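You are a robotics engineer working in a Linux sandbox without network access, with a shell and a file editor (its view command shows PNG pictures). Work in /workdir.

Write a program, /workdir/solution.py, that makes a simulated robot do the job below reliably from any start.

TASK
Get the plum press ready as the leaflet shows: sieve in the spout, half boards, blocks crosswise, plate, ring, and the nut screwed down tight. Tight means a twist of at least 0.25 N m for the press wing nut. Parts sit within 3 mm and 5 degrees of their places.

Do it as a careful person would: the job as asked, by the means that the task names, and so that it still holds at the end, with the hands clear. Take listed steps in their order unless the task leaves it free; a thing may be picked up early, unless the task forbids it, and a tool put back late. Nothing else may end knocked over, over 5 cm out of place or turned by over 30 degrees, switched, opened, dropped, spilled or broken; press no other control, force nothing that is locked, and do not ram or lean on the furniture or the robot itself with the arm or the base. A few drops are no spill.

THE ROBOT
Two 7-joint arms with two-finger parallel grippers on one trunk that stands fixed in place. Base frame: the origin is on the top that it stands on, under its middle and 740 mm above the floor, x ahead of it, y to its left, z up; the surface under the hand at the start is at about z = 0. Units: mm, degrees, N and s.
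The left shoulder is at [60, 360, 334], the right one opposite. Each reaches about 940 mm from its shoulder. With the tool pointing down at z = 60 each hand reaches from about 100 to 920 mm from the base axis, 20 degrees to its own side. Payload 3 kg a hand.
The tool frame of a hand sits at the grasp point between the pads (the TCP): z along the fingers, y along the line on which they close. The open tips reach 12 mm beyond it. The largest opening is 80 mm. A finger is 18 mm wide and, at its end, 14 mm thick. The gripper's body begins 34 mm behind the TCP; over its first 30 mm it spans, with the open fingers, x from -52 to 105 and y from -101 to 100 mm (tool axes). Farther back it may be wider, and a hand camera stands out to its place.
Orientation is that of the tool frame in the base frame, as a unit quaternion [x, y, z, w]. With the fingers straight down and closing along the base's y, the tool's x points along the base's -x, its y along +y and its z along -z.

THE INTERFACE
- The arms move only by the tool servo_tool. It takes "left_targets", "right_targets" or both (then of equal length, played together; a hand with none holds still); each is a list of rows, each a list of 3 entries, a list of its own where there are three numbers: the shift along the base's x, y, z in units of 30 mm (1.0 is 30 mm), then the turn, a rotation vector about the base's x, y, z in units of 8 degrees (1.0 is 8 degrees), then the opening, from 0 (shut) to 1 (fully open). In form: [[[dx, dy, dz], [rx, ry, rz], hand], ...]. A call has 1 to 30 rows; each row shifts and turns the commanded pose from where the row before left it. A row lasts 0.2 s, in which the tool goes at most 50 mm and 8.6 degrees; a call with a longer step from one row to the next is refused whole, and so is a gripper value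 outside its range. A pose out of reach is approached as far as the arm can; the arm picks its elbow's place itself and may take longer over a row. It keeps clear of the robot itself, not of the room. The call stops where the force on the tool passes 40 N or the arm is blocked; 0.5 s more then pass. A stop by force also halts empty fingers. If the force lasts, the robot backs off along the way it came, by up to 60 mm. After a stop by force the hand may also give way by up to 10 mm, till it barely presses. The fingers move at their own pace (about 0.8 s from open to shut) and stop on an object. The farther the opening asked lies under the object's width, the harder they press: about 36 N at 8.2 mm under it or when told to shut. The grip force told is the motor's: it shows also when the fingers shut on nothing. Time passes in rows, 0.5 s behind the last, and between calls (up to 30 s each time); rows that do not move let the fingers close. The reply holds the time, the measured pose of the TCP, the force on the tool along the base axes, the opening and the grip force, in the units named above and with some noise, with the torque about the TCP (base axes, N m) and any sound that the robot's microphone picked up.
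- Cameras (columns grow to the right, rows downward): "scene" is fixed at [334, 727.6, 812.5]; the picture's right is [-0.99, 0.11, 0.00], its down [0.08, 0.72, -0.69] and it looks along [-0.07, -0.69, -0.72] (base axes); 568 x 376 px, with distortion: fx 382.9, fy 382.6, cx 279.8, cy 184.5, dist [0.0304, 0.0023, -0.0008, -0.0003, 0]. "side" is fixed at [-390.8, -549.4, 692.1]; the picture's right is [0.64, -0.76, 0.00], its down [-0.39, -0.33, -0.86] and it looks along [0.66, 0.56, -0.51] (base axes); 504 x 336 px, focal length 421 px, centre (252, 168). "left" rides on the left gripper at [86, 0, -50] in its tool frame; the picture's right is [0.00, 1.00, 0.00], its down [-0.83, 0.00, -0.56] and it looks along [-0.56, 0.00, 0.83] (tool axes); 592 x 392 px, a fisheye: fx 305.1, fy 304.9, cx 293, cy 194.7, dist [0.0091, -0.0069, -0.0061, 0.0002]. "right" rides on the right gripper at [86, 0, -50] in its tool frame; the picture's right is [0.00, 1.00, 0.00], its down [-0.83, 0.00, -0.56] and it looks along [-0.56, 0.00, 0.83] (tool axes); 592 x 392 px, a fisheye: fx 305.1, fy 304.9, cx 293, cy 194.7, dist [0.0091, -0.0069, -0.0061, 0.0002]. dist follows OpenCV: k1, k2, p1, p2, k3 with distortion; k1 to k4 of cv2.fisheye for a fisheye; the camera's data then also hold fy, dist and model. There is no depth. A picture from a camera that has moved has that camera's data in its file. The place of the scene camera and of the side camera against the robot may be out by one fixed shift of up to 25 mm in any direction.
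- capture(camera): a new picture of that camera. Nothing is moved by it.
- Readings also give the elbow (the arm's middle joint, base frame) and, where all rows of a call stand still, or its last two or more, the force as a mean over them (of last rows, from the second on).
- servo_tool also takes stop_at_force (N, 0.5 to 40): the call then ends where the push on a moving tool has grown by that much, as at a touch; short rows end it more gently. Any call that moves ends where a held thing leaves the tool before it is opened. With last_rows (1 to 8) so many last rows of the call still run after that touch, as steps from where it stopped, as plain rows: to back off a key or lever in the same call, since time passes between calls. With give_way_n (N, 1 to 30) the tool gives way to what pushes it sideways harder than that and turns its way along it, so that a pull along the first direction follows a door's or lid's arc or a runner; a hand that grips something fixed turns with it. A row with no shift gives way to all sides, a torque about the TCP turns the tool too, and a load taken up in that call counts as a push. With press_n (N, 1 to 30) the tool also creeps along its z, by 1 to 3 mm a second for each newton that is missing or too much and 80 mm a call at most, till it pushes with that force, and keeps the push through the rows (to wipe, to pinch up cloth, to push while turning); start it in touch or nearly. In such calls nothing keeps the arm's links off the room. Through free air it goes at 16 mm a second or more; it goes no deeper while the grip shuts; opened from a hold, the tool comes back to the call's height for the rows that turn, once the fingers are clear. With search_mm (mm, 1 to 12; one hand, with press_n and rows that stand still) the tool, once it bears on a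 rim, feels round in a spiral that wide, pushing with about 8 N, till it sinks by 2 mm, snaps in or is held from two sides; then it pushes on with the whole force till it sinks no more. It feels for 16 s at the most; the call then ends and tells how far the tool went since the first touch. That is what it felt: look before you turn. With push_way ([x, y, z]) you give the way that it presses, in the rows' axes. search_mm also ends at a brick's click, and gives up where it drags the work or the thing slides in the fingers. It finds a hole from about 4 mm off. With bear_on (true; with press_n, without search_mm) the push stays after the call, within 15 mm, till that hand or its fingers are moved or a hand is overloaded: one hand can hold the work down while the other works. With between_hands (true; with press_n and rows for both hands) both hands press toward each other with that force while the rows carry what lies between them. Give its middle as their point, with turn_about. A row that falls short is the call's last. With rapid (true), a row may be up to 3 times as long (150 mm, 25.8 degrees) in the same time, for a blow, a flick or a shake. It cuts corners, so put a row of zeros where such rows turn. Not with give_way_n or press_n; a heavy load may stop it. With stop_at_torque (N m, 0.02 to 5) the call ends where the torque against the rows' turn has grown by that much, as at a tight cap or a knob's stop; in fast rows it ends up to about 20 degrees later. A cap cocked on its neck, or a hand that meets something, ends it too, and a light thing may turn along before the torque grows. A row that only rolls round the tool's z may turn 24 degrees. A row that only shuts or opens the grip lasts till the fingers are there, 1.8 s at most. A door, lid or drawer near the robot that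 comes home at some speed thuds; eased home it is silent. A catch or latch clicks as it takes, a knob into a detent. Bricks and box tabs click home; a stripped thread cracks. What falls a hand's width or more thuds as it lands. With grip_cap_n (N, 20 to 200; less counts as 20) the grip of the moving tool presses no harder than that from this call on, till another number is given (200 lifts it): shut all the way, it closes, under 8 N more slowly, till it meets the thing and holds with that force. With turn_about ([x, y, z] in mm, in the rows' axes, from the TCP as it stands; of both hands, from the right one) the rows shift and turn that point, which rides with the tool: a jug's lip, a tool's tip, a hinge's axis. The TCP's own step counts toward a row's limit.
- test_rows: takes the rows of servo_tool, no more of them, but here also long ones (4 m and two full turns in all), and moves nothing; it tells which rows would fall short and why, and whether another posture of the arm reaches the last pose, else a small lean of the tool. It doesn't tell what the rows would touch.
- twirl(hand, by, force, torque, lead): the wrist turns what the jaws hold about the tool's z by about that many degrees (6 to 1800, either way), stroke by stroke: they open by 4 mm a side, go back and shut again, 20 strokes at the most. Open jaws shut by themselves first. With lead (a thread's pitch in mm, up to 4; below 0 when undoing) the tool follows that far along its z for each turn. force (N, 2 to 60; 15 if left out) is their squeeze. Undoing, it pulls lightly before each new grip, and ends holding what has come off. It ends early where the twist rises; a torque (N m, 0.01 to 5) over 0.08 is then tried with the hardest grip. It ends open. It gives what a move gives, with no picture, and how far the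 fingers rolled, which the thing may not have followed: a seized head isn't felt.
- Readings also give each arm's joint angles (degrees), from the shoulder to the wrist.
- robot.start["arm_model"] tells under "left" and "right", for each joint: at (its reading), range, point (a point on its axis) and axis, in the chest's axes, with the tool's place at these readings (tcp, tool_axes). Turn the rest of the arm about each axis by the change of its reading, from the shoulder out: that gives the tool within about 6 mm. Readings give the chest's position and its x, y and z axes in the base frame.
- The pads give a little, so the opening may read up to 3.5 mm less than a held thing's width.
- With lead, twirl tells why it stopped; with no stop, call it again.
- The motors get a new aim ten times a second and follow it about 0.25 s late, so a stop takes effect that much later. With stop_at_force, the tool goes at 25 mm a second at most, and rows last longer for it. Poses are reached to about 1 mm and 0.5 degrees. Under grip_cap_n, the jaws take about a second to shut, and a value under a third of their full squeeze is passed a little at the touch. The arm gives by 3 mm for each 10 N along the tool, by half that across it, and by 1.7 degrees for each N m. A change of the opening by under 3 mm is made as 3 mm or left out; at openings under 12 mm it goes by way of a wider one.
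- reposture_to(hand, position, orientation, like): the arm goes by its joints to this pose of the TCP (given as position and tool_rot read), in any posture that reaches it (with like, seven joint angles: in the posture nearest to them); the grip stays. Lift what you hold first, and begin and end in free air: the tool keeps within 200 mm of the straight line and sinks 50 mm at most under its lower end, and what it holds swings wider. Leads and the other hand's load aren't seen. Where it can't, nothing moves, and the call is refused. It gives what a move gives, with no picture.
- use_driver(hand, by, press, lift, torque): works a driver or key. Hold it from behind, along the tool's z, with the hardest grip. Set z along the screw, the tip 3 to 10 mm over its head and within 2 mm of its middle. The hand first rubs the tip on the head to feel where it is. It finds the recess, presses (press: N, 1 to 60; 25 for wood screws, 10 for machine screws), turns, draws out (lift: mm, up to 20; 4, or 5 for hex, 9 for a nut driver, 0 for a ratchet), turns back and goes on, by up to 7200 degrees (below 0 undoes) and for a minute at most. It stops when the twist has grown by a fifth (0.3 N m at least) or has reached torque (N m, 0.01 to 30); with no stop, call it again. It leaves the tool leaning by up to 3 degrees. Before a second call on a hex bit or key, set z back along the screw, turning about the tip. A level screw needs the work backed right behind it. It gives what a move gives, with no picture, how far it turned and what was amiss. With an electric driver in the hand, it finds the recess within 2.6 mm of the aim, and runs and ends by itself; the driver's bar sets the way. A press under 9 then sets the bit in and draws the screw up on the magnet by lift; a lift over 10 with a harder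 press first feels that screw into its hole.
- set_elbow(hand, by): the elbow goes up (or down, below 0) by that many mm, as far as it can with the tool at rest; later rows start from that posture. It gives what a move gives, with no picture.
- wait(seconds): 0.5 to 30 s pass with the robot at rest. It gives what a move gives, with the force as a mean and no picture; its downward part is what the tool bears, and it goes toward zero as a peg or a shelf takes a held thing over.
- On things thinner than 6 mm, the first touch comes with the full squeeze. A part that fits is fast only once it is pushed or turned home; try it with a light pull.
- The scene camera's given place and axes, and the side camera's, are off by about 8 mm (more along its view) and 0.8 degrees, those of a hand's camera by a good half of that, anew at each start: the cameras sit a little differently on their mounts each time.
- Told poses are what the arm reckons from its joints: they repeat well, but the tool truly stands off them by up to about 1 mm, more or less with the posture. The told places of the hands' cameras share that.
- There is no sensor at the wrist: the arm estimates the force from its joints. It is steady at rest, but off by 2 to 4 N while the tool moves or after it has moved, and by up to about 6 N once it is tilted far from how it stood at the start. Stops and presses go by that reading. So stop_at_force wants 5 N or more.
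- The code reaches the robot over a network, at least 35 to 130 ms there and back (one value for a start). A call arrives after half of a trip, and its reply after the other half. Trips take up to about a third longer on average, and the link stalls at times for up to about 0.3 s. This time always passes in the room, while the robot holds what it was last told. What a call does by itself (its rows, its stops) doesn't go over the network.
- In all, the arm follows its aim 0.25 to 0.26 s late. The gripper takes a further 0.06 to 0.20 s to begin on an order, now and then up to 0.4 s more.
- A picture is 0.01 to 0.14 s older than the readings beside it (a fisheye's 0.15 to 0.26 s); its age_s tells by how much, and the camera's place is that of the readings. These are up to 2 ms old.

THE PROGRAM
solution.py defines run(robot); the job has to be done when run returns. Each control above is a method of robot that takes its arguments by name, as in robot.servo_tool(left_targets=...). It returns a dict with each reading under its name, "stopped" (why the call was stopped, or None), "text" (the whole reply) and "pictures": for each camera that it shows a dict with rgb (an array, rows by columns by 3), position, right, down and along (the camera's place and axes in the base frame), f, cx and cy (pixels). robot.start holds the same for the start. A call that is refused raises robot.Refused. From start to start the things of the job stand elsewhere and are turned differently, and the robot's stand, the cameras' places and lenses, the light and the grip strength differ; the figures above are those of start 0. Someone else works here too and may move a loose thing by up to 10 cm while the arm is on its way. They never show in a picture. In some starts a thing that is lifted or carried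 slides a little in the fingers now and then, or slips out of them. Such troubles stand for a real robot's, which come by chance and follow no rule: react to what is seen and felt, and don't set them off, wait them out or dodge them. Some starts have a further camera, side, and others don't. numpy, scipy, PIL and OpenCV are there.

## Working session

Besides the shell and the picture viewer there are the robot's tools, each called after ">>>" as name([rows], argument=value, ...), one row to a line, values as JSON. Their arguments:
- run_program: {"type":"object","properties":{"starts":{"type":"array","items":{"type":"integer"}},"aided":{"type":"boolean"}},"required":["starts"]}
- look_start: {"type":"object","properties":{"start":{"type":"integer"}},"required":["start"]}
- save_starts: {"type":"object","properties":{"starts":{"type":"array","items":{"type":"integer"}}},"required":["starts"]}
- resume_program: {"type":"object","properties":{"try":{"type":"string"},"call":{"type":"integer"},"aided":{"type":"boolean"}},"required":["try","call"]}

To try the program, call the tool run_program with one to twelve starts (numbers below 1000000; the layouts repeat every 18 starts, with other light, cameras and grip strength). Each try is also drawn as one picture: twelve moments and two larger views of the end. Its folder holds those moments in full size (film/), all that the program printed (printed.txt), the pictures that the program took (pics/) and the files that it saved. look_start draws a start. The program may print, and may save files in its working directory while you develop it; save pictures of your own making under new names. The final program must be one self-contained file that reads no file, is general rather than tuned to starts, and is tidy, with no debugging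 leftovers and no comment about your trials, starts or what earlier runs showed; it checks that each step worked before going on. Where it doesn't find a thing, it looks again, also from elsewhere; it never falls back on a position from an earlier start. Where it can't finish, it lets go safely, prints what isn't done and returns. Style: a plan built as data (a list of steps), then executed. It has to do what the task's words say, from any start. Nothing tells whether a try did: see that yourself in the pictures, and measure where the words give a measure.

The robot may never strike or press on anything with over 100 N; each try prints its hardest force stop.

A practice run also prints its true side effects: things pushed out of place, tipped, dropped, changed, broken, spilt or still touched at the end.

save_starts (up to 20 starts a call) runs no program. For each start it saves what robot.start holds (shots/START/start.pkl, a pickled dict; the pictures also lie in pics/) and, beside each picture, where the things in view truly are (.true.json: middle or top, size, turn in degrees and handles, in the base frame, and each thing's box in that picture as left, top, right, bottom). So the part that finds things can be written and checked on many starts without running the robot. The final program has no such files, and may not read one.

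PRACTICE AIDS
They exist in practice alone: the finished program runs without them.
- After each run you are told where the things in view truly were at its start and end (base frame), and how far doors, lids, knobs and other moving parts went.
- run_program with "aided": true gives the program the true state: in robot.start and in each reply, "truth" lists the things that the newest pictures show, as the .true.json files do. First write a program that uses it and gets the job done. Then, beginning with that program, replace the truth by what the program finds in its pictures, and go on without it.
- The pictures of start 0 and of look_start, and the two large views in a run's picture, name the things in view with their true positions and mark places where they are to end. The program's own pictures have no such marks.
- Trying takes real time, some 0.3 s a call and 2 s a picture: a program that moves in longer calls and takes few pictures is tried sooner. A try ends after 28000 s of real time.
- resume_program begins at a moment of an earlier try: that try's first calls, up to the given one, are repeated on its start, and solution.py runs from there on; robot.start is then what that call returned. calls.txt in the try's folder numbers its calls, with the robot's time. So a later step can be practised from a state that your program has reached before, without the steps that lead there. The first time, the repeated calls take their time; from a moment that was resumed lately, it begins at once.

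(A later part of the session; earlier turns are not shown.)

```bash
cd /workdir && cat src/d_motion.py
```

```text
# ---------------------------------------------------------------- the arms

ROW_MM, ROW_DEGREES, FULL_OPENING = 30.0, 8.0, 80.0
OWN_SPACE = 103.0  # a hand may come this near to the upright axis of a shoulder


class Setback(Exception):
    """Something did not go as planned, and has to be looked at again."""


class NoWay(Setback):
    """A move was not begun, as no clear way was found for it."""


def clearance(balls, bodies):
    """For each set of balls (x, y, z, radius), the least gap to the bodies."""
    flat = balls.reshape(-1, 4)
    gaps = np.full(len(flat), FAR)
    for body in bodies:
        size = norm(body.shape.high - body.shape.low) / 2
        near = np.flatnonzero(norm(flat[:, :3] - body.middle) - flat[:, 3] < size + FAR)
        gaps[near] = np.minimum(gaps[near], body.distance(flat[near, :3], flat[near, 3]))
    return gaps.reshape(balls.shape[:2]).min(1)


def carried(poses, balls):
    points = np.einsum("nij,mj->nmi", poses[:, :3, :3], balls[:, :3]) + poses[:, None, :3, 3]
    return np.concatenate([points, np.broadcast_to(balls[:, 3:], (*points.shape[:2], 1))], 2)


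class Linkage:
    """The kinematics of one arm, for many postures at once."""

    def __init__(self, start, name):
        model = start["arm_model"][name]
        chest = pose(start["chest position"])
        chest[:3, :3] = np.transpose(start["chest axes"])
        self.at = np.array(model["at"])
        self.low, self.high = np.transpose(model["range"])
        self.points = put(chest, np.array(model["point"]))
        self.axes = unit(np.array(model["axis"]) @ chest[:3, :3].T)
        self.tcp = put(chest, np.array(model["tcp"]))
        self.tool_axes = chest[:3, :3] @ np.transpose(model["tool_axes"])

    def forward(self, joints):
        turn, shift = np.tile(np.eye(3), (len(joints), 1, 1)), 0
        points, axes = [], []
        for point, axis, angle in zip(self.points, self.axes, np.radians(joints - self.at).T):
            points.append(turn @ point + shift)
            axes.append(turn @ axis)
            turn = turn @ Rotation.from_rotvec(angle[:, None] * axis).as_matrix()
            shift = points[-1] - turn @ point
        return turn @ self.tcp + shift, turn @ self.tool_axes, np.stack(points, 1), np.stack(axes, 1)

    def solve(self, poses, joints):
        """Joint angles near the given ones for each pose, and by how much they miss it."""
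        for _ in range(25):
            tcp, turn, points, axes = self.forward(joints)
            miss = np.c_[(poses[:, :3, 3] - tcp) / 300,
                         Rotation.from_matrix(poses[:, :3, :3] @ turn.transpose(0, 2, 1)).as_rotvec()]
            slopes = np.concatenate([np.cross(axes, tcp[:, None] - points) / 300, axes], 2)
            for _ in range(2):
                damped = slopes.transpose(0, 2, 1) @ slopes + 1e-3 * np.eye(6)
                step = (slopes @ np.linalg.solve(damped, miss[..., None]))[..., 0]
                slopes = slopes * ~(((joints <= self.low) & (step < 0)) | ((joints >= self.high) & (step > 0)))[..., None]
            step /= np.maximum(1, np.abs(step).max(1, keepdims=True) / 0.35)
            joints = np.clip(joints + np.degrees(step), self.low, self.high)
        return joints, 300 * norm(miss)

    def balls(self, joints):
        """The wrist and the forearm as balls."""
        _, _, points, axes = self.forward(joints)
        wrist, elbow, pitch = points[:, 4], points[:, 3], axes[:, 5]
        centres = [wrist + share * (elbow - wrist) for share in (0, 0.2, 0.4, 0.7)]
        centres += [wrist + 70 * pitch, wrist - 70 * pitch]
        return np.concatenate([np.stack(centres, 1), np.full((len(joints), len(centres), 1), 66.0)], 2)


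class Arm:
    """One arm with its hand and camera.  `readings` is shared by both arms."""

    def __init__(self, robot, readings, name):
        self.robot, self.readings, self.name = robot, readings, name
        self.side = 1 if name == "left" else -1
        self.linkage = Linkage(robot.start, name)
        self.shoulder = self.linkage.points[0]
        self.mount = np.eye(4)
        self.asked = FULL_OPENING
        self.dice = np.random.default_rng(0)
        self.load = None  # the part held, with its pose in the tool frame
        self.load_width = 0.0

    def reading(self, name):
        return np.array(self.readings[f"{self.name}_{name}"])

    @property
    def pose(self):
        frame = pose(self.reading("position"))
        frame[:3, :3] = Rotation.from_quat(self.reading("tool_rot")).as_matrix()
        return frame

    @property
    def width(self):
        return float(self.reading("width"))

    def look(self):
        self.readings.update(self.robot.wait(seconds=0.5))
        return View(self.robot.capture(camera=self.name)["pictures"][self.name], self.mount, self.width)

    # Paths run straight in polar terms: radius, bearing and height from the shoulder, then the
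    # hand's heading against that bearing, its tilt and its roll.

    def polar(self, frame):
        offset = frame[:3, 3] - self.shoulder
        yaw, tilt, roll = Rotation.from_matrix(frame[:3, :3] @ DOWN[:3, :3]).as_euler("ZYX", degrees=True)
        heading = wrap(yaw - bearing(offset), -45 * self.side)
        return np.array([norm(offset[:2]), bearing(offset), frame[2, 3], heading, tilt, roll])

    def from_polar(self, terms):
        radius, azimuth, z, heading, tilt, roll = terms
        x, y, _ = put(pose(self.shoulder, azimuth), np.array([radius, 0, 0]))
        return pose((x, y, z), azimuth + heading, tilt, roll) @ DOWN

    def path(self, corners, step=16.0):
        terms = [corners[0]]
        for a, b in zip(corners, corners[1:]):
            length = norm((b - a) * [1, np.radians(max(a[0], b[0])), 1, 2, 3, 3])
            terms += list(np.linspace(a, b, int(np.ceil(length / step)) + 1)[1:])
        return np.array([self.from_polar(t) for t in terms])

    def judge(self, poses, opening, bodies, load=None):
        """For each pose of the hand, the gap to the bodies and how awkward it is (inf: out of reach)."""
        poses = np.asarray(poses)
        terms = np.array([self.polar(frame) for frame in poses])
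        seeds = np.tile([0.0, 15, 0, 125, 0, 50, 0], (len(poses), 1))
        seeds[:, [0, 2, 6]] = self.side * terms[:, [1, 1, 3]] * [-0.5, -0.45, 0.9]
        joints, miss = self.linkage.solve(poses, seeds)
        hand = carried(poses, hand_balls(round(opening)))
        gap = np.minimum(clearance(hand, bodies), clearance(self.linkage.balls(joints), bodies))
        if load:
            points = put(load.pose, load.shape.points[::2])
            gap = np.minimum(gap, clearance(carried(poses, np.c_[points, 0 * points[:, 0]]), bodies))
        own = np.min([norm(hand[..., :2] - self.shoulder[:2] * [1, side]) - hand[..., 3] for side in (1, -1)],
                     (0, 2)) - OWN_SPACE
        spare = np.minimum(joints - self.linkage.low, self.linkage.high - joints).min(1)
        strain = (2 * ramp(spare, 15, 0) + 3 * ramp(joints[:, 5], 30, 0) + 2 * ramp(own, 20, 0)
                  + (terms[:, 3] / 120) ** 2 + 3 * ramp(np.abs(terms[:, 3]), 100, 140) + (terms[:, 0] / 600) ** 2)
        return gap, np.where((miss < 1) & (own > 0) & (spare > 0.5), strain, np.inf)

    def rows(self, poses):
        rows = []
        for a, b in zip(poses, poses[1:]):
            shift, turn = between(a, b)
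            rows.append([list(shift / ROW_MM), list(turn / ROW_DEGREES), self.asked / FULL_OPENING])
        return rows

    def reaches(self, poses, last):
        """Asks the robot whether the hand can go from where it is through these poses."""
        chosen = np.unique(np.linspace(0, len(poses) - 1, 29).round().astype(int))
        rows = self.rows([self.pose, *poses[chosen], last])
        return "fall short" not in self.robot.test_rows(**{f"{self.name}_targets": rows})["text"]

    def play(self, rows, **options):
        for first in range(0, len(rows), 30):
            self.readings.update(self.robot.servo_tool(**{f"{self.name}_targets": rows[first:first + 30]}, **options))
            if self.readings["stopped"]:
                break
        return self.readings["stopped"]

    def slide(self, goal, step=10.0, **options):
        """A short, straight move.  Tells why it was stopped, if it was."""
        shift, turn = between(self.pose, goal)
        count = int(max(norm(shift) / step, 3 * norm(turn) / step)) + 1
        row = [list(shift / count / ROW_MM), list(turn / count / ROW_DEGREES), self.asked / FULL_OPENING]
        return self.play([row] * count, **options)

    def set_jaws(self, opening):
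        if opening != self.asked:
            self.asked = min(float(opening), FULL_OPENING)
            self.play(self.rows([self.pose] * 3))

    def routes(self, start, goal, opening, bodies):
        """The clear ways from one pose to another, best first, each with its gaps.
        Plain arches are tried first, then arches that swerve at both ends."""
        a, b = self.polar(start), self.polar(goal)
        levels = sorted({max(a[2], b[2], level) for level in (0, 130, 230, 340, 400)})

        def arch(first, last, z):
            return [a, first, *[np.r_[end[:2], max(z, end[2]), end[3:]] for end in (first, last)], last, b]

        def swerve(end):
            change = self.dice.normal(size=6) * [45, 7, 30, 20, 8, 0] + [15, 0, 50, -0.15 * end[3], 0, 0]
            return end + change * self.dice.random()

        ways, roomy = [], False
        options = [[a, b]] + [arch(a, b, z) for z in levels]
        for _ in range(5):
            for corners in options:
                poses = self.path(corners)
                gap, strain = self.judge(poses, opening, bodies, self.load)
                least = np.min([np.where(norm((poses - poses[end])[:, :3, 3]) < 130, bound, FAR)
                                for end, bound in ((0, gap[0] - 1), (-1, max(gap[-1] - 1, 0)))], 0)
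                if np.all(gap > np.minimum(least, 5)) and np.isfinite(strain[1:]).all():
                    ways.append(((1 + 0.3 * strain[1:] + 8 * ramp(gap[1:], 30, 0) ** 2).sum(), poses, gap))
                    roomy |= np.all(gap > np.minimum(least, 15))
            if roomy:
                break
            options = [arch(swerve(a), swerve(b), self.dice.choice(levels)) for _ in range(12)]
        return [way[1:] for way in sorted(ways, key=lambda way: way[0])]

    def travel(self, goal, bodies, opening=None, then=None):
        """Goes to the goal by a clear way, the slower the nearer it passes to things, and has the
        jaws at `opening` there.  The pose `then` has to be in reach from the goal."""
        opening = self.asked if opening is None else opening
        narrow = min(self.asked, opening)
        for poses, gap in self.routes(self.pose, goal, self.width if self.load else narrow, bodies)[:4]:
            if self.reaches(poses, goal if then is None else then):
                break
        else:
            raise NoWay(f"the {self.name} arm has no clear way")
        moves = [between(a, b) for a, b in zip(poses, poses[1:])]
        paces = np.clip(0.7 * np.minimum(gap[:-1], gap[1:]), 7, 40)
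        times = np.cumsum([0] + [max(norm(shift) / pace, norm(turn) / min(8, pace / 3), 1e-6)
                                 for (shift, turn), pace in zip(moves, paces)])
        terms = np.array([self.polar(frame) for frame in poses])
        ticks = np.linspace(0, times[-1], int(times[-1]) + 2)
        timed = np.transpose([np.interp(ticks, times, column) for column in terms.T])
        self.set_jaws(narrow)
        stopped = self.play(self.rows([self.from_polar(t) for t in timed]))
        shift, turn = between(self.pose, goal)
        if stopped or norm(shift) > 8 or norm(turn) > 4:
            raise Setback(f"the {self.name} arm was held up: {stopped}")
        self.set_jaws(opening)
```

```bash
cd /workdir && cat src/e_task.py
```

```text
# ---------------------------------------------------------------- the job

HOVER = 45.0  # height over a grasp from which the hand looks at it
ROOM_TO_TAKE, ROOM_TO_LEAVE = 13.0, 7.0  # how much wider than the part the jaws open
DETOUR = 14.0  # the cost of setting a part down to take it anew
TWIST, PITCH = 0.4, 2.0  # N m to which the nut is tightened; mm it sinks in a turn
ATTEMPTS = 8


@dataclass(frozen=True)
class Step:
    """One step of the leaflet.  `at` and `yaw` are the part's place in the frame of the press;
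    on the way there, the hand halts and aims with the part's foot at each of the `halts`."""
    title: str
    action: str
    kind: str = ""
    at: tuple = (0, 0, 0)
    yaw: float = 0.0
    halts: tuple = ()


@dataclass
class Grasp:
    arm: Arm
    part: Part
    grip: Grip
    hold: np.ndarray  # the tool in the frame of the part, once the jaws are shut
    skew: float
    slant: int  # 0: the hand comes straight down; 1: it comes along its fingers
    cost: float

    def tool(self, back=0.0):
        return backed(swivelled(self.part.pose @ self.hold, self.skew), back, self.slant)


def swivelled(tools, angle):
    turned = pose(yaw=angle) @ tools
    turned[..., :3, 3] = tools[..., :3, 3]
    return turned


def backed(tools, distance, slant=0):
    return tools @ pose((0, 0, -distance)) if slant else shifted(tools, z=distance)


def opening_for(grip, skew=0.0):
    skew = np.radians(abs(skew))
    return min(grip.width / np.cos(skew) + 18 * np.tan(skew) + ROOM_TO_TAKE, FULL_OPENING)


def turns(kind):
    """The turns that leave a part looking the same."""
    return [pose(yaw=yaw) for yaw in range(0, 360, kind.period or 15)]


def holds(grip):
    """The tool poses of a grip in the frame of the part, each with its cost."""
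    for heading, along, tilt in product(grip.headings, grip.alongs, grip.tilts):
        tool = pose(tilt=tilt) @ DOWN
        tool[:3, 3] = [along, 0, 0] - put(tool, np.array([-9.0 * np.sign(tilt), 0, 12]))
        yield pose(grip.spot, heading) @ tool, grip.risk + 0.02 * abs(tilt) + (along / 25) ** 2


def cost_of(arm, tools, opening, bodies, backs, least, slant=0):
    """How cramped and awkward it is to come to each pose from so far back (inf: it can't be done)."""
    tools = np.array(tools)
    costs = np.zeros(len(tools))
    for back in backs:
        live = np.isfinite(costs)
        if live.any():
            gap, strain = arm.judge(backed(tools[live], back, slant), opening, bodies)
            cramp = np.where(gap > least, 8 * (least + 0.3) / (np.maximum(gap, least) + 0.3), np.inf)
            costs[live] += (strain + cramp) / (1 + 2 * (back > 0))
    return costs


def pick_costs(arm, part, grip, holds, skew, slant, bodies):
    """The cost of taking the part with each hold, given that it can turn in the jaws and come away."""
    tools = swivelled(part.pose @ holds, skew)
    costs = cost_of(arm, tools, opening_for(grip, skew), bodies, (0, HOVER / 2, HOVER), 3.5, slant)
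    outline = np.c_[part.shape.points[::2], 0 * part.shape.points[::2, 0]]
    for back in (0, 15, 30, HOVER):
        live = np.flatnonzero(np.isfinite(costs))
        if len(live):
            gap = clearance(carried(backed(tools[live], back, slant) @ inv(holds[live]), outline), bodies)
            costs[live[gap < (3 if skew or slant else -2)]] = np.inf
    return costs + abs(skew) / 6 + slant / 2


def error_of(part, goal):
    """How far the part is from the goal, in mm and in degrees."""
    off = inv(goal) @ part.pose
    lean = np.degrees(np.arccos(min(off[2, 2], 1)))
    period = part.kind.period
    spin = abs(wrap(bearing(off[:, 0]) * 360 / period) * period / 360) if period else 0
    return norm(put(off, part.shape.middle * (UP if period < 360 else 1)) - part.shape.middle), np.hypot(lean, spin)


class Job:
    def __init__(self, robot):
        self.robot = robot
        readings = dict(robot.start)
        self.arms = [Arm(robot, readings, name) for name in ("left", "right")]
        self.fixed = [Body(MAST, pose())] + [Body(ARM_FOOT, pose(arm.shoulder * [1, 1, 0])) for arm in self.arms]
        self.press = self.leaflet = self.active = None
        self.loose, self.placed = [], []
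        self.mishaps = Counter()  # how often each grip has failed

    def bodies(self, *without):
        known = [*self.fixed, self.press, self.leaflet, *self.loose, *self.placed]
        return [body for body in known if body and body not in without]

    def hiders(self, *without):
        loads = [Body(arm.load.shape, arm.pose @ arm.load.pose) for arm in self.arms
                 if arm.load and arm.load not in without]
        return self.bodies(*without) + loads

    # ---- moving

    def park(self, arm):
        y = self.press.pose[1, 3] + 430 * arm.side if self.press else arm.shoulder[1]
        arm.travel(pose((330, y, 400), tilt=25) @ DOWN, self.bodies())

    def move(self, arm, goal, opening=None, then=None):
        """Moves one arm while the other keeps out of the way."""
        if self.active not in (None, arm):
            self.park(self.active)
        self.active = arm
        arm.travel(goal, self.bodies(), opening, then)

    def look_at(self, arm, point, distance, yaw=0.0, tilt=34.0):
        camera = pose(point, yaw, tilt) @ DOWN @ pose(-CAMERA[:3, 3]) @ CAMERA @ pose((0, 0, -distance))
        self.move(arm, camera @ inv(CAMERA))
        return arm.look()

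    # ---- finding things

    def find_press(self, step):
        """Finds the press and the leaflet, and learns on the press how each camera sits on its hand."""
        views = []
        for x, y in ((330, 280), (450, 200), (300, 450)):
            for arm in self.arms:
                self.active = None
                views.append(self.look_at(arm, (x, y * arm.side, 0), 480))
            self.press = find_press(views, self.fixed)
            if self.press:
                break
        else:
            raise Setback("the press is not to be seen")
        self.active = self.arms[0]
        for arm in self.arms[::-1]:
            middle = put(self.press.pose, RIM * UP)
            ahead = bearing(middle - arm.shoulder)
            close = [self.look_at(arm, middle, distance, ahead + arm.side * heading, tilt) for heading, tilt, distance
                     in ((70, 34, 260), (70, 10, 330), (-70, 34, 260), (-70, 5, 270))]
            settle(close, self.press, [10, 10, 0, 0, 0, 3], 24, calibrate=True)
            close.append(self.look_at(arm, (middle[0] + 10, middle[1] + 240 * arm.side, 0), 440))
            if settle(close, self.press, [10, 10, 0, 0, 0, 3], 6, calibrate=True) < 0.55:
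                raise Setback("what was found is not the press")
            views += close
        self.leaflet = find_leaflet(views, self.bodies(self.leaflet))
        for view in (views[-6], views[-1]):
            self.take_stock(view)

    def missing(self):
        known = self.loose + self.placed + [arm.load for arm in self.arms if arm.load]
        return [kind for kind in KINDS.values() if sum(part.kind is kind for part in known) < kind.count]

    def take_stock(self, view):
        """Adds the missing parts that this picture shows."""
        found = [part for kind in self.missing() for part in find_parts(view, kind, self.hiders())]
        for part in sorted(found, key=lambda part: -part.fit):
            points = put(part.pose, part.shape.points)
            if part.kind in self.missing() and all(other.distance(points).min() > -3 for other in self.bodies()) \
                    and all(norm(other.middle - part.middle) > 20 for other in self.loose):
                self.loose.append(part)

    def search(self, near=None):
        """Looks over the table from more and more places till no part is missing."""
        x, y, _ = self.press.pose[:3, 3]
        spots = [(x + dx, y + side * dy) for dx, dy in ((10, 240), (150, 200), (-90, 150), (60, 400), (170, 40))
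                 for side in (1, -1)]
        if near is not None:
            spots.sort(key=lambda spot: norm(spot - near[:2]))
        for spot in spots:
            if not self.missing():
                return
            try:
                self.take_stock(self.look_at(self.arms[int(spot[1] < y)], (*spot, 0), 440))
            except Setback:
                continue

    def press_in(self, view):
        """The press as it stands in this picture, which cancels the arm's own errors."""
        press = Body(PRESS, self.press.pose)
        fit = settle([view], press, [2, 2, 1, 0, 0, 0.5], 6, self.hiders(self.press))
        return press.pose if fit > 0.4 else self.press.pose

    def see_load(self, arm, view):
        """Finds how the part lies between the fingers."""
        tool, load = arm.pose, arm.load
        best = None
        for shift, tilt in ((0, 0), (0, 12), (0, -12), (8, 0), (-8, 0), (0, 25), (0, -25)):
            guess = Part(load.shape, tool @ pose((shift, 0, 0), tilt=tilt) @ load.pose, load.kind)
            guess.fit = settle([view], guess, [6, 1, 6, 2, 10, 2], 18, about=tool)
            best = guess if best is None or guess.fit > best.fit else best
            if best.fit > 0.7:
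                break
        if best.fit < 0.45:
            raise Setback(f"the {load.kind.name} is not to be seen in the hand")
        load.pose, load.fit = inv(tool) @ best.pose, best.fit

    # ---- taking a part

    def grasps(self, parts, goal, plain):
        """Grasps on these parts, best first; those that can also put the part at the goal lead.
        `plain` keeps to those, without skew or slant."""
        kind, grasps = parts[0].kind, []
        spins = turns(kind)
        for arm, grip in product(self.arms, kind.grips):
            tools, costs = map(np.array, zip(*[(spin @ hold, cost) for hold, cost in holds(grip) for spin in spins]))
            placing = cost_of(arm, goal @ tools, grip.width + ROOM_TO_LEAVE, self.bodies(*parts), (0, 30, 70), 0.8)
            placing = placing.reshape(-1, len(spins)).min(1).repeat(len(spins))
            costs += np.minimum(placing, DETOUR) + 0.5 * (arm is not self.active) + 2 * self.mishaps[grip]
            if plain:
                tools, costs = tools[placing < DETOUR], costs[placing < DETOUR]
            for part, (skew, slant) in product(parts, [(0, 0)] if plain else product(grip.skews, (0, 1))):
                total = costs + pick_costs(arm, part, grip, tools, skew, slant, self.bodies(part))
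                total += 2 * (arm.side * (part.middle[1] - goal[1, 3]) < 0)
                grasps += [Grasp(arm, part, grip, tools[i], skew, slant, total[i])
                           for i in np.argsort(total)[:3] if np.isfinite(total[i])]
        return sorted(grasps, key=lambda grasp: grasp.cost)

    def approach(self, kind, goal):
        """Brings an open hand over a part of this kind, and gives the grasp."""
        parts = [part for part in self.loose if part.kind is kind]
        for plain in (True, False) if parts else ():
            for grasp in self.grasps(parts, goal, plain)[:30]:
                if plain and grasp.cost > DETOUR:
                    break
                try:
                    self.move(grasp.arm, grasp.tool(HOVER), opening_for(grasp.grip, grasp.skew), grasp.tool())
                    return grasp
                except NoWay:
                    continue
        raise Setback(f"no {kind.name} is within reach")

    def take(self, kind, goal):
        if not any(part.kind is kind for part in self.loose):
            self.search()
        grasp = self.approach(kind, goal)
        arm, part, opening = grasp.arm, grasp.part, grasp.arm.asked
        expected = Body(part.shape, part.pose)
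        seen = settle([arm.look()], part, [6, 6, 1, 0, 0, 6 * (kind.period > 0)], 15, self.hiders(part))
        if seen < 0.55:
            self.loose.remove(part)
            self.search(part.middle)
            raise Setback(f"the {kind.name} is not where it was")
        if norm(part.middle - expected.middle) > 3:
            raise Setback(f"the {kind.name} has shifted")

        arm.slide(grasp.tool(30))
        arm.slide(grasp.tool(), 5, stop_at_force=8)
        arrived = norm(between(arm.pose, grasp.tool())[0]) < 3
        if arrived:
            arm.set_jaws(0)
        self.loose.remove(part)
        if not arrived or not -4.5 < arm.width - grasp.grip.width < 1.5:
            self.mishaps[grasp.grip] += 1
            arm.set_jaws(opening)
            arm.slide(grasp.tool(HOVER))
            self.search(part.middle)
            raise Setback(f"the {kind.name} was not caught")
        arm.load, arm.load_width = Part(kind.shape, inv(grasp.hold), kind), arm.width
        arm.slide(grasp.tool(HOVER))
        self.check_hold(arm)
        self.see_load(arm, arm.look())
        return arm

    def check_hold(self, arm):
        if arm.width < max(arm.load_width - 5, arm.load_width / 2):
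            name, arm.load = arm.load.kind.name, None
            self.search(arm.pose[:3, 3])
            raise Setback(f"the {name} slipped out of the hand")

    # ---- putting it in its place

    def let_go(self, arm):
        part, arm.load = Part(arm.load.shape, arm.pose @ arm.load.pose, arm.load.kind), None
        arm.set_jaws(arm.width + ROOM_TO_LEAVE + 1)
        arm.slide(shifted(arm.pose, z=HOVER), 8)
        return part

    def free_spots(self, arm):
        """A few roomy spots on the table at a handy distance from the arm."""
        x, y = np.meshgrid(np.arange(-170, 171, 20), np.arange(-420, 421, 20))
        spots = np.c_[x.ravel(), y.ravel(), np.zeros(x.size)] + self.press.pose[:3, 3]
        room = clearance(np.c_[spots + 15 * UP, np.full(x.size, 60)][:, None], self.bodies())
        costs = 100 / np.maximum(room, 0.1) + np.abs(norm((spots - arm.shoulder)[:, :2]) - 380) / 100
        chosen = []
        for i in np.argsort(costs):
            if room[i] > 2 and len(chosen) < 5 and all(norm(spots[i] - spot) > 70 for spot in chosen):
                chosen.append(spots[i])
        return chosen

    def set_aside(self, arm, goal):
        """Puts the part down where it can be taken in a way that suits the goal."""
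        load = arm.load
        parts = [Part(load.shape, pose(spot, yaw), load.kind)
                 for spot in self.free_spots(arm) for yaw in range(0, 360, 30)]
        costs = dict(zip(parts, cost_of(arm, [part.pose @ inv(load.pose) for part in parts],
                                        arm.width + ROOM_TO_LEAVE, self.bodies(), (0, HOVER), 5)))
        grasps = self.grasps([part for part in parts if np.isfinite(costs[part])], goal, True)
        for place in dict.fromkeys(g.part for g in sorted(grasps, key=lambda g: g.cost + costs[g.part])):
            try:
                self.move(arm, shifted(place.pose @ inv(load.pose), z=HOVER), then=place.pose @ inv(load.pose))
                break
            except NoWay:
                continue
        else:
            raise Setback("there is no free spot on the table")
        self.check_hold(arm)
        self.see_load(arm, arm.look())
        tool = place.pose @ inv(load.pose)
        arm.slide(shifted(tool, z=15))
        arm.slide(shifted(tool, z=-1), 3, stop_at_force=7)
        self.loose.append(self.let_go(arm))

    def deliver(self, arm, step):
        """Brings the held part to its place.  Tells whether that can be done with this grasp."""
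        load = arm.load
        places = [pose(step.at, step.yaw) @ spin for spin in turns(load.kind)]
        costs = cost_of(arm, self.press.pose @ places @ inv(load.pose), arm.width + ROOM_TO_LEAVE,
                        self.bodies(), (0, 30, 70), 0)
        press = self.press.pose

        def aim(height):
            return press @ shifted(place, z=height - step.at[2]) @ inv(load.pose)

        for place in [places[i] for i in np.argsort(costs)[:5] if np.isfinite(costs[i])]:
            try:
                self.move(arm, aim(step.halts[0]), then=aim(step.at[2]))
                break
            except NoWay:
                continue
        else:
            return False
        for height in step.halts:
            for attempt in range(4):
                if attempt or height != step.halts[0]:
                    if arm.slide(aim(height), 5, stop_at_force=8):
                        arm.slide(shifted(arm.pose, z=20))
                        raise Setback(f"the {step.kind} met something on its way")
                self.check_hold(arm)
                view = arm.look()
                self.see_load(arm, view)
                press = self.press_in(view)
                shift, turn = between(arm.pose, aim(height))
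                if norm(shift[:2]) < 0.8 and norm(turn) < 1.5:
                    break
        arm.slide(aim(step.halts[-1] - 2), 3)
        arm.slide(aim(step.at[2] - 1), 2.5, stop_at_force=7)
        if arm.pose[2, 3] > aim(step.at[2] + 2.5)[2, 3]:
            arm.slide(aim(step.halts[-1]), 5)
            raise Setback(f"the {step.kind} did not go in")
        return True

    def fit_part(self, step):
        kind, place = KINDS[step.kind], pose(step.at, step.yaw)
        arm = next((arm for arm in self.arms if arm.load), None) or self.take(kind, self.press.pose @ place)
        if not self.deliver(arm, step):
            self.set_aside(arm, self.press.pose @ place)
            raise Setback(f"the {kind.name} has to be taken another way")
        part = self.let_go(arm)
        view = arm.look()
        part.fit = settle([view], part, [3, 3, 1.5, 2, 2, 3 * (kind.period > 0)], 10, self.hiders())
        self.placed.append(part)
        distance, angle = error_of(part, self.press_in(view) @ place)
        if part.fit < 0.3 or distance > 2.5 or angle > 4:
            self.loose.append(self.placed.pop())
            raise Setback(f"the {kind.name} lies {distance:.1f} mm and {angle:.1f} degrees off")

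    def tighten(self, step):
        """Takes the nut by two wing tips, right over the spindle, and turns it till the twist is reached."""
        nut = self.placed[-1]
        grip = nut.kind.grips[0]
        opening, hold = opening_for(grip), next(holds(grip))[0]

        def upright(press, spin):
            yaw = bearing(nut.pose[:, 0])
            return pose((*press[:2, 3], nut.pose[2, 3]), yaw) @ spin @ hold

        options = list(product(self.arms, turns(nut.kind)))
        costs = [cost_of(arm, [upright(self.press.pose, spin)], opening, self.bodies(nut), (0, HOVER), 2)[0]
                 + 0.5 * (arm is not self.active) for arm, spin in options]
        arm, spin = options[np.argmin(costs)]
        self.move(arm, shifted(upright(self.press.pose, spin), z=HOVER), opening)
        view = arm.look()
        if settle([view], nut, [2, 2, 6, 2, 2, 10], 10, self.hiders(nut)) < 0.4:
            raise Setback("the nut is not to be seen on the spindle")
        if arm.slide(upright(self.press_in(view), spin), 5, stop_at_force=8):
            arm.slide(shifted(arm.pose, z=HOVER))
            raise Setback("the fingers met something beside the nut")
        for _ in range(4):
            reply = self.robot.twirl(hand=arm.name, by=1080, force=20, torque=TWIST, lead=PITCH)
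            arm.readings.update(reply)
            if reply["stopped"]:
                break
        arm.asked = arm.width
        arm.set_jaws(opening)
        arm.slide(shifted(arm.pose, z=HOVER))

    def clear(self, step):
        self.park(self.active)


ABOVE = SPINDLE_TOP + 14
PLAN = [
    Step("find the press and its parts", "find_press"),
    Step("sieve in the spout", "fit_part", "sieve", (SPOUT, 0, SPOUT_TOP - 18), 0, (SPOUT_TOP + 14,)),
    *[Step(f"{which} half board", "fit_part", "board", (0, 0, PLUMS), yaw, (ABOVE, RIM + 10))
      for which, yaw in (("far", 0), ("near", 180))],
    *[Step(f"layer {layer + 1}, block {number + 1}", "fit_part", "block",
           (0, side, z) if yaw == 0 else (side, 0, z), yaw, (ABOVE, z + 22))
      for layer, (z, yaw) in enumerate(((178, 0), (195, 90), (212, 0)))
      for number, side in enumerate((-32, 32) if yaw == 0 else (32, -32))],
    Step("plate", "fit_part", "plate", (0, 0, 234), 0, (ABOVE,)),
    Step("ring", "fit_part", "ring", (0, 0, 255), 0, (ABOVE,)),
    Step("nut on the spindle", "fit_part", "nut", (0, 0, 275), 0, (ABOVE,)),
    Step("nut screwed down tight", "tighten"),
    Step("hands clear", "clear"),
]


def run(robot):
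    job = Job(robot)
    for number, step in enumerate(PLAN):
        for _ in range(ATTEMPTS):
            try:
                getattr(job, step.action)(step)
                break
            except (Setback, robot.Refused) as setback:
                print(f"{step.title}: {setback}")
        else:
            print("Not done:", "; ".join(later.title for later in PLAN[number:]))
            return
    print("The press is ready.")
```

```bash
cd /workdir && cat dev/debug.py dev/build.py dev/pic.py dev/dry.py && ls runs runs/012_start0 | head -80
```

```text
# ======== development logging
import time as _time, pickle as _pickle, traceback as _tb
np.set_printoptions(precision=1, suppress=True, linewidth=200)
_LOG = []; _J = []; _N = [0]; _ST = []
def _say(*a):
    t = _J[0].arms[0].readings['t'] if _J else 0
    _LOG.append(f'[{_N[0]} {t:.0f}] ' + ' '.join(str(x) for x in a))
    open('debug.txt', 'w').write('\n'.join(_LOG) + '\n')
def _six(a, b): return np.r_[between(a, b)]
def _wrap(cls, name, show):
    f = getattr(cls, name)
    def g(*a, **k):
        r = f(*a, **k); show(r, *a, **k); return r
    setattr(cls, name, g)
_settle = settle
def settle(views, body, slack, sweep, hiders=(), about=None, calibrate=False):
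    p0 = body.pose; f = _settle(views, body, slack, sweep, hiders, about, calibrate)
    nm = body.kind.name if hasattr(body, 'kind') else 'press' if body.shape is PRESS else 'leaflet'
    if slack[0] != 8:
        _say('   fit', nm, 'in hand' if about is not None else '', f'{f:.2f}', 'moved', _six(p0, body.pose), 'at', body.pose[:3, 3], np.r_[between(np.eye(4), views[0].mount)] if calibrate else '', 'pic', getattr(views[0], 'n', 0))
        _ST.append((getattr(views[0], 'n', 0), nm, p0, body.pose, f, views[0].mount.copy()))
    return f
def _lk(r, arm): r.n = _N[0]; _PIC.append((_N[0], arm.name, arm.width))
_PIC = []
_wrap(Arm, 'look', _lk)
_wrap(Arm, 'travel', lambda r, arm, goal, *a: _say('  travel', arm.name, arm.polar(goal).round(), 'err', _six(goal, arm.pose), 'q', arm.reading('joint angles').round()))
_wrap(Arm, 'slide', lambda r, arm, goal, *a, **k: (k or r) and _say('  slide', arm.name, 'err', _six(goal, arm.pose), 'F', arm.reading('wrist_force'), 'w', arm.width, r))
_sj = Arm.set_jaws
def _sj2(arm, o):
    c = o != arm.asked; _sj(arm, o)
    if c: _say('  jaws', round(o, 1), '->', arm.width, 'F', arm.reading('wrist_force'))
Arm.set_jaws = _sj2
_wrap(Arm, 'reaches', lambda r, arm, *a: r or _say('  NOT REACHED', _LAST[0]['text'].split('(')[-1][:80]))
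_wrap(Job, '__init__', lambda r, job, *a: _J.append(job))
_eo = error_of
def error_of(part, goal):
    r = _eo(part, goal); _say('  ERROR', part.kind.name, np.round(r, 1), _six(goal, part.pose)[:3]); return r
_LAST = [None]; _TR = []
_wrap(Job, 'approach', lambda g, job, *a: _say('  GRASP', g.part.kind.name, g.grip.width, g.arm.name, g.arm.polar(g.tool()).round(), 'skew', g.skew, 'slant', g.slant, 'cost', round(g.cost, 1), 'hold', g.hold[:3, 3]))
class _Robot:
    def __init__(s, r): s.r = r
    def __getattr__(s, n):
        f = getattr(s.r, n)
        if n in ('start', 'Refused'): return f
        def g(**k):
            _N[0] += 1; r = _LAST[0] = f(**k)
            if n == 'capture' and r.get('truth'): _TR.append((_N[0], r['truth']))
            if r.get('sound') or 'sound' in r.get('text', '') or 'hear' in r.get('text', ''): _say('  SOUND', [l for l in r['text'].split('\n') if 'sound' in l or 'hear' in l])
            if n == 'twirl': _say('  twirl', k, {x: r[x] for x in r if x in ('stopped', 'fingers rolled', 'strokes') or x.startswith(k['hand']) and x.split('_')[1] in ('position', 'torque', 'width', 'wrist')}, r['text'][:300].split('\n')[0])
            if r.get('stopped'): _say('  STOPPED', n, r['stopped'])
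            return r
        return g
def _state(job):
    return dict(press=job.press.pose, leaflet=job.leaflet and job.leaflet.pose, mounts=[a.mount for a in job.arms], active=job.active.name, asked=[a.asked for a in job.arms],
                loose=[(p.kind.name, p.pose) for p in job.loose], placed=[(p.kind.name, p.pose) for p in job.placed])
_STATES = []
def _mark(name):
    f = getattr(Job, name)
    def g(job, step):
        if job.press: _STATES.append((_N[0], step.title, _state(job)))
        _say('STEP', step.title)
        try: return f(job, step)
        except Exception as e: _say('SETBACK', repr(e)); raise
    setattr(Job, name, g)
for _n in {s.action for s in PLAN}: _mark(_n)
_run = run
RESUME = None
def run(robot):
    global PLAN
    if RESUME:
        n, title, s = _pickle.loads(RESUME); _N[0] = n
        PLAN = PLAN[[x.title for x in PLAN].index(title):]
        def init(r, job, *a):
            job.press = Body(PRESS, s['press']); job.leaflet = Body(LEAFLET, s['leaflet'])
            for a, m, o in zip(job.arms, s['mounts'], s['asked']): a.mount[:] = m; a.asked = o
            job.active = [a for a in job.arms if a.name == s['active']][0]
            job.loose, job.placed = [[Part(KINDS[k].shape, p, KINDS[k]) for k, p in s[w]] for w in ('loose', 'placed')]
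        _wrap(Job, '__init__', init)
    try: _run(_Robot(robot))
    finally: _say('END cpu', round(_time.process_time())); _pickle.dump((_ST, _STATES, _PIC, _TR), open('debug.pkl', 'wb'))
import glob,sys
out=sys.argv[1] if len(sys.argv)>1 else '/workdir/dev/sol.py'
open(out,'w').write(''.join(open(f).read() for f in sorted(glob.glob('/workdir/src/*.py'))+sys.argv[2:]))
# usage: pic.py run out cols scale n1 n2 ... : montage of the looks with my call numbers, fits drawn in
import sys,glob,pickle; sys.path.insert(0,'/workdir/dev')
from sol import *
import json
def load(run):
    D=pickle.load(open(f'/workdir/runs/{run}/debug.pkl','rb'))
    fs=[f for f in sorted(glob.glob(f'/workdir/runs/{run}/pics/*.png'),key=lambda f:int(f.split('/')[-1].split('_')[0])) if '/000_' not in f]
    fs=fs[len(fs)-len(D[2]):]
    return D,{n:(f,h,w) for f,(n,h,w) in zip(fs,D[2])}
def view(entry,mount):
    f,h,w=entry; j=json.load(open(f[:-3]+'json')); j=j.get('camera',j); j['rgb']=cv2.imread(f)[...,::-1].copy(); return View(j,mount.copy(),w),j['rgb']
def draw(im,v,body,col,sc):
    i=body.shape.visible(put(inv(body.pose),v.eye))
    for x,y in (v.project(put(body.pose,body.shape.points[i]))+.5)*sc-.5: cv2.circle(im,(int(round(x)),int(round(y))),1 if sc>1.4 else 0,col,-1)
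def mont(ims,cols,out):
    while len(ims)%cols: ims.append(ims[0]*0)
    cv2.imwrite(out,np.vstack([np.hstack(ims[r:r+cols]) for r in range(0,len(ims),cols)]))
if __name__=='__main__':
    run,out,cols,sc=sys.argv[1],sys.argv[2],int(sys.argv[3]),float(sys.argv[4]); D,P=load(run); ims=[]
    for n in map(int,sys.argv[5:]):
        n=min(P,key=lambda m:abs(m-n)); fits=[s for s in D[0] if s[0]==n and s[1] in KINDS]
        im=cv2.resize(cv2.imread(P[n][0]),None,fx=sc,fy=sc,interpolation=cv2.INTER_CUBIC)
        if fits:
            s=max(fits,key=lambda s:s[4]); v,_=view(P[n],s[5]); draw(im,v,Body(KINDS[s[1]].shape,s[3]),(0,255,0),sc)
        cv2.putText(im,f'{n} {P[n][1]}',(3,14),0,.5,(0,255,255),1); ims.append(im)
    mont(ims,cols,out)
import sys,time,pickle; sys.path.insert(0,'/workdir/dev')
import sol; from sol import *
np.set_printoptions(precision=1,suppress=True,linewidth=200)
class Fake:
    class Refused(Exception): pass
    def __init__(s,k):
        s.start=pickle.load(open(f'/workdir/shots/{k}/start.pkl','rb')); s.now=dict(s.start); s.t=0; s.w={}
    def wait(s,seconds): s.t+=seconds; return s.now
    def test_rows(s,**k): return {'text':'ok'}
    def servo_tool(s,**k):
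        for h in ('left','right'):
            for d,r,o in k.get(h+'_targets',[]):
                assert norm(np.array(d))*30<=50 and norm(np.array(r))*8<=8.6,(d,r)
                s.now[h+'_position']=np.array(s.now[h+'_position'])+np.array(d)*30
                s.now[h+'_tool_rot']=(Rotation.from_rotvec(np.array(r)*8,degrees=True)*Rotation.from_quat(s.now[h+'_tool_rot'])).as_quat()
                s.now[h+'_width']=o*80 if o else s.ww-1; s.t+=.2
        s.t+=.5
        return s.now
sol.settle=lambda *a,**k:1.0
Arm.look=lambda s:None
def world(k):
    W=pickle.load(open('/workdir/tmp/worlds.pkl','rb'))[k]
    r=Fake(k); J=Job(r); J.press=Body(PRESS,W[0]); J.leaflet=Body(LEAFLET,W[1]); J.loose=[Part(KINDS[n].shape,p,KINDS[n]) for n,p in W[2]]
    J.park(J.arms[0]); J.park(J.arms[1]); J.active=J.arms[1]
    return r,J
def play(r,J,steps):
    out=[]; oa=Job.approach; ol=Job.let_go
    def ap(job,kind,goal):
        g=oa(job,kind,goal); r.ww=g.grip.width; t=g.arm.polar(g.tool()); gap=g.arm.judge([g.tool()],g.arm.asked,job.bodies(g.part))[0][0]
        out.append(f"{kind.name[:3]}{g.grip.width if kind.count>1 else ''}:{g.arm.name[0]} r{t[0]:.0f} h{t[3]:.0f} t{t[4]:.0f} s{g.skew} a{g.slant} g{gap:.0f}".replace(" s0","").replace(" a0","")); return g
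    def lg(job,arm): out[-1]+=f">h{arm.polar(arm.pose)[3]:.0f}"; return ol(job,arm)
    Job.approach=ap; Job.let_go=lg; ok=True
    for st in steps:
        if st.action=='tighten': continue
        for _ in range(4):
            try: getattr(J,st.action)(st); break
            except Setback as e: out.append('!!'+str(e).replace(' has to be taken another way',''))
        else: ok=False; break
    Job.approach=oa; Job.let_go=ol
    return ok,out
def main(k):
    r,J=world(k); t0=time.time(); ok,out=play(r,J,PLAN[1:])
    print(k,'OK' if ok else 'FAIL',round(r.t),round(time.time()-t0),' | '.join(out),flush=True)
if __name__=="__main__":
    for k in sys.argv[1:]: main(int(k))
runs:
002_start6
003_start0
004_start0
005_start0
006_start0
007_start0
008_start0
008_start1
009_start0
009_start1
009_start2
009_start3
009_start4
009_start5
009_start6
009_start7
009_start8
010_start10
010_start11
010_start12
010_start13
010_start14
010_start15
010_start16
010_start17
010_start9
011_start0
011_start2
011_start3
012_start0
012_start1
012_start2
012_start3
012_start4
012_start7

runs/012_start0:
calls.txt
debug.pkl
debug.txt
film
film.png
pics
printed.txt
solution.py
```

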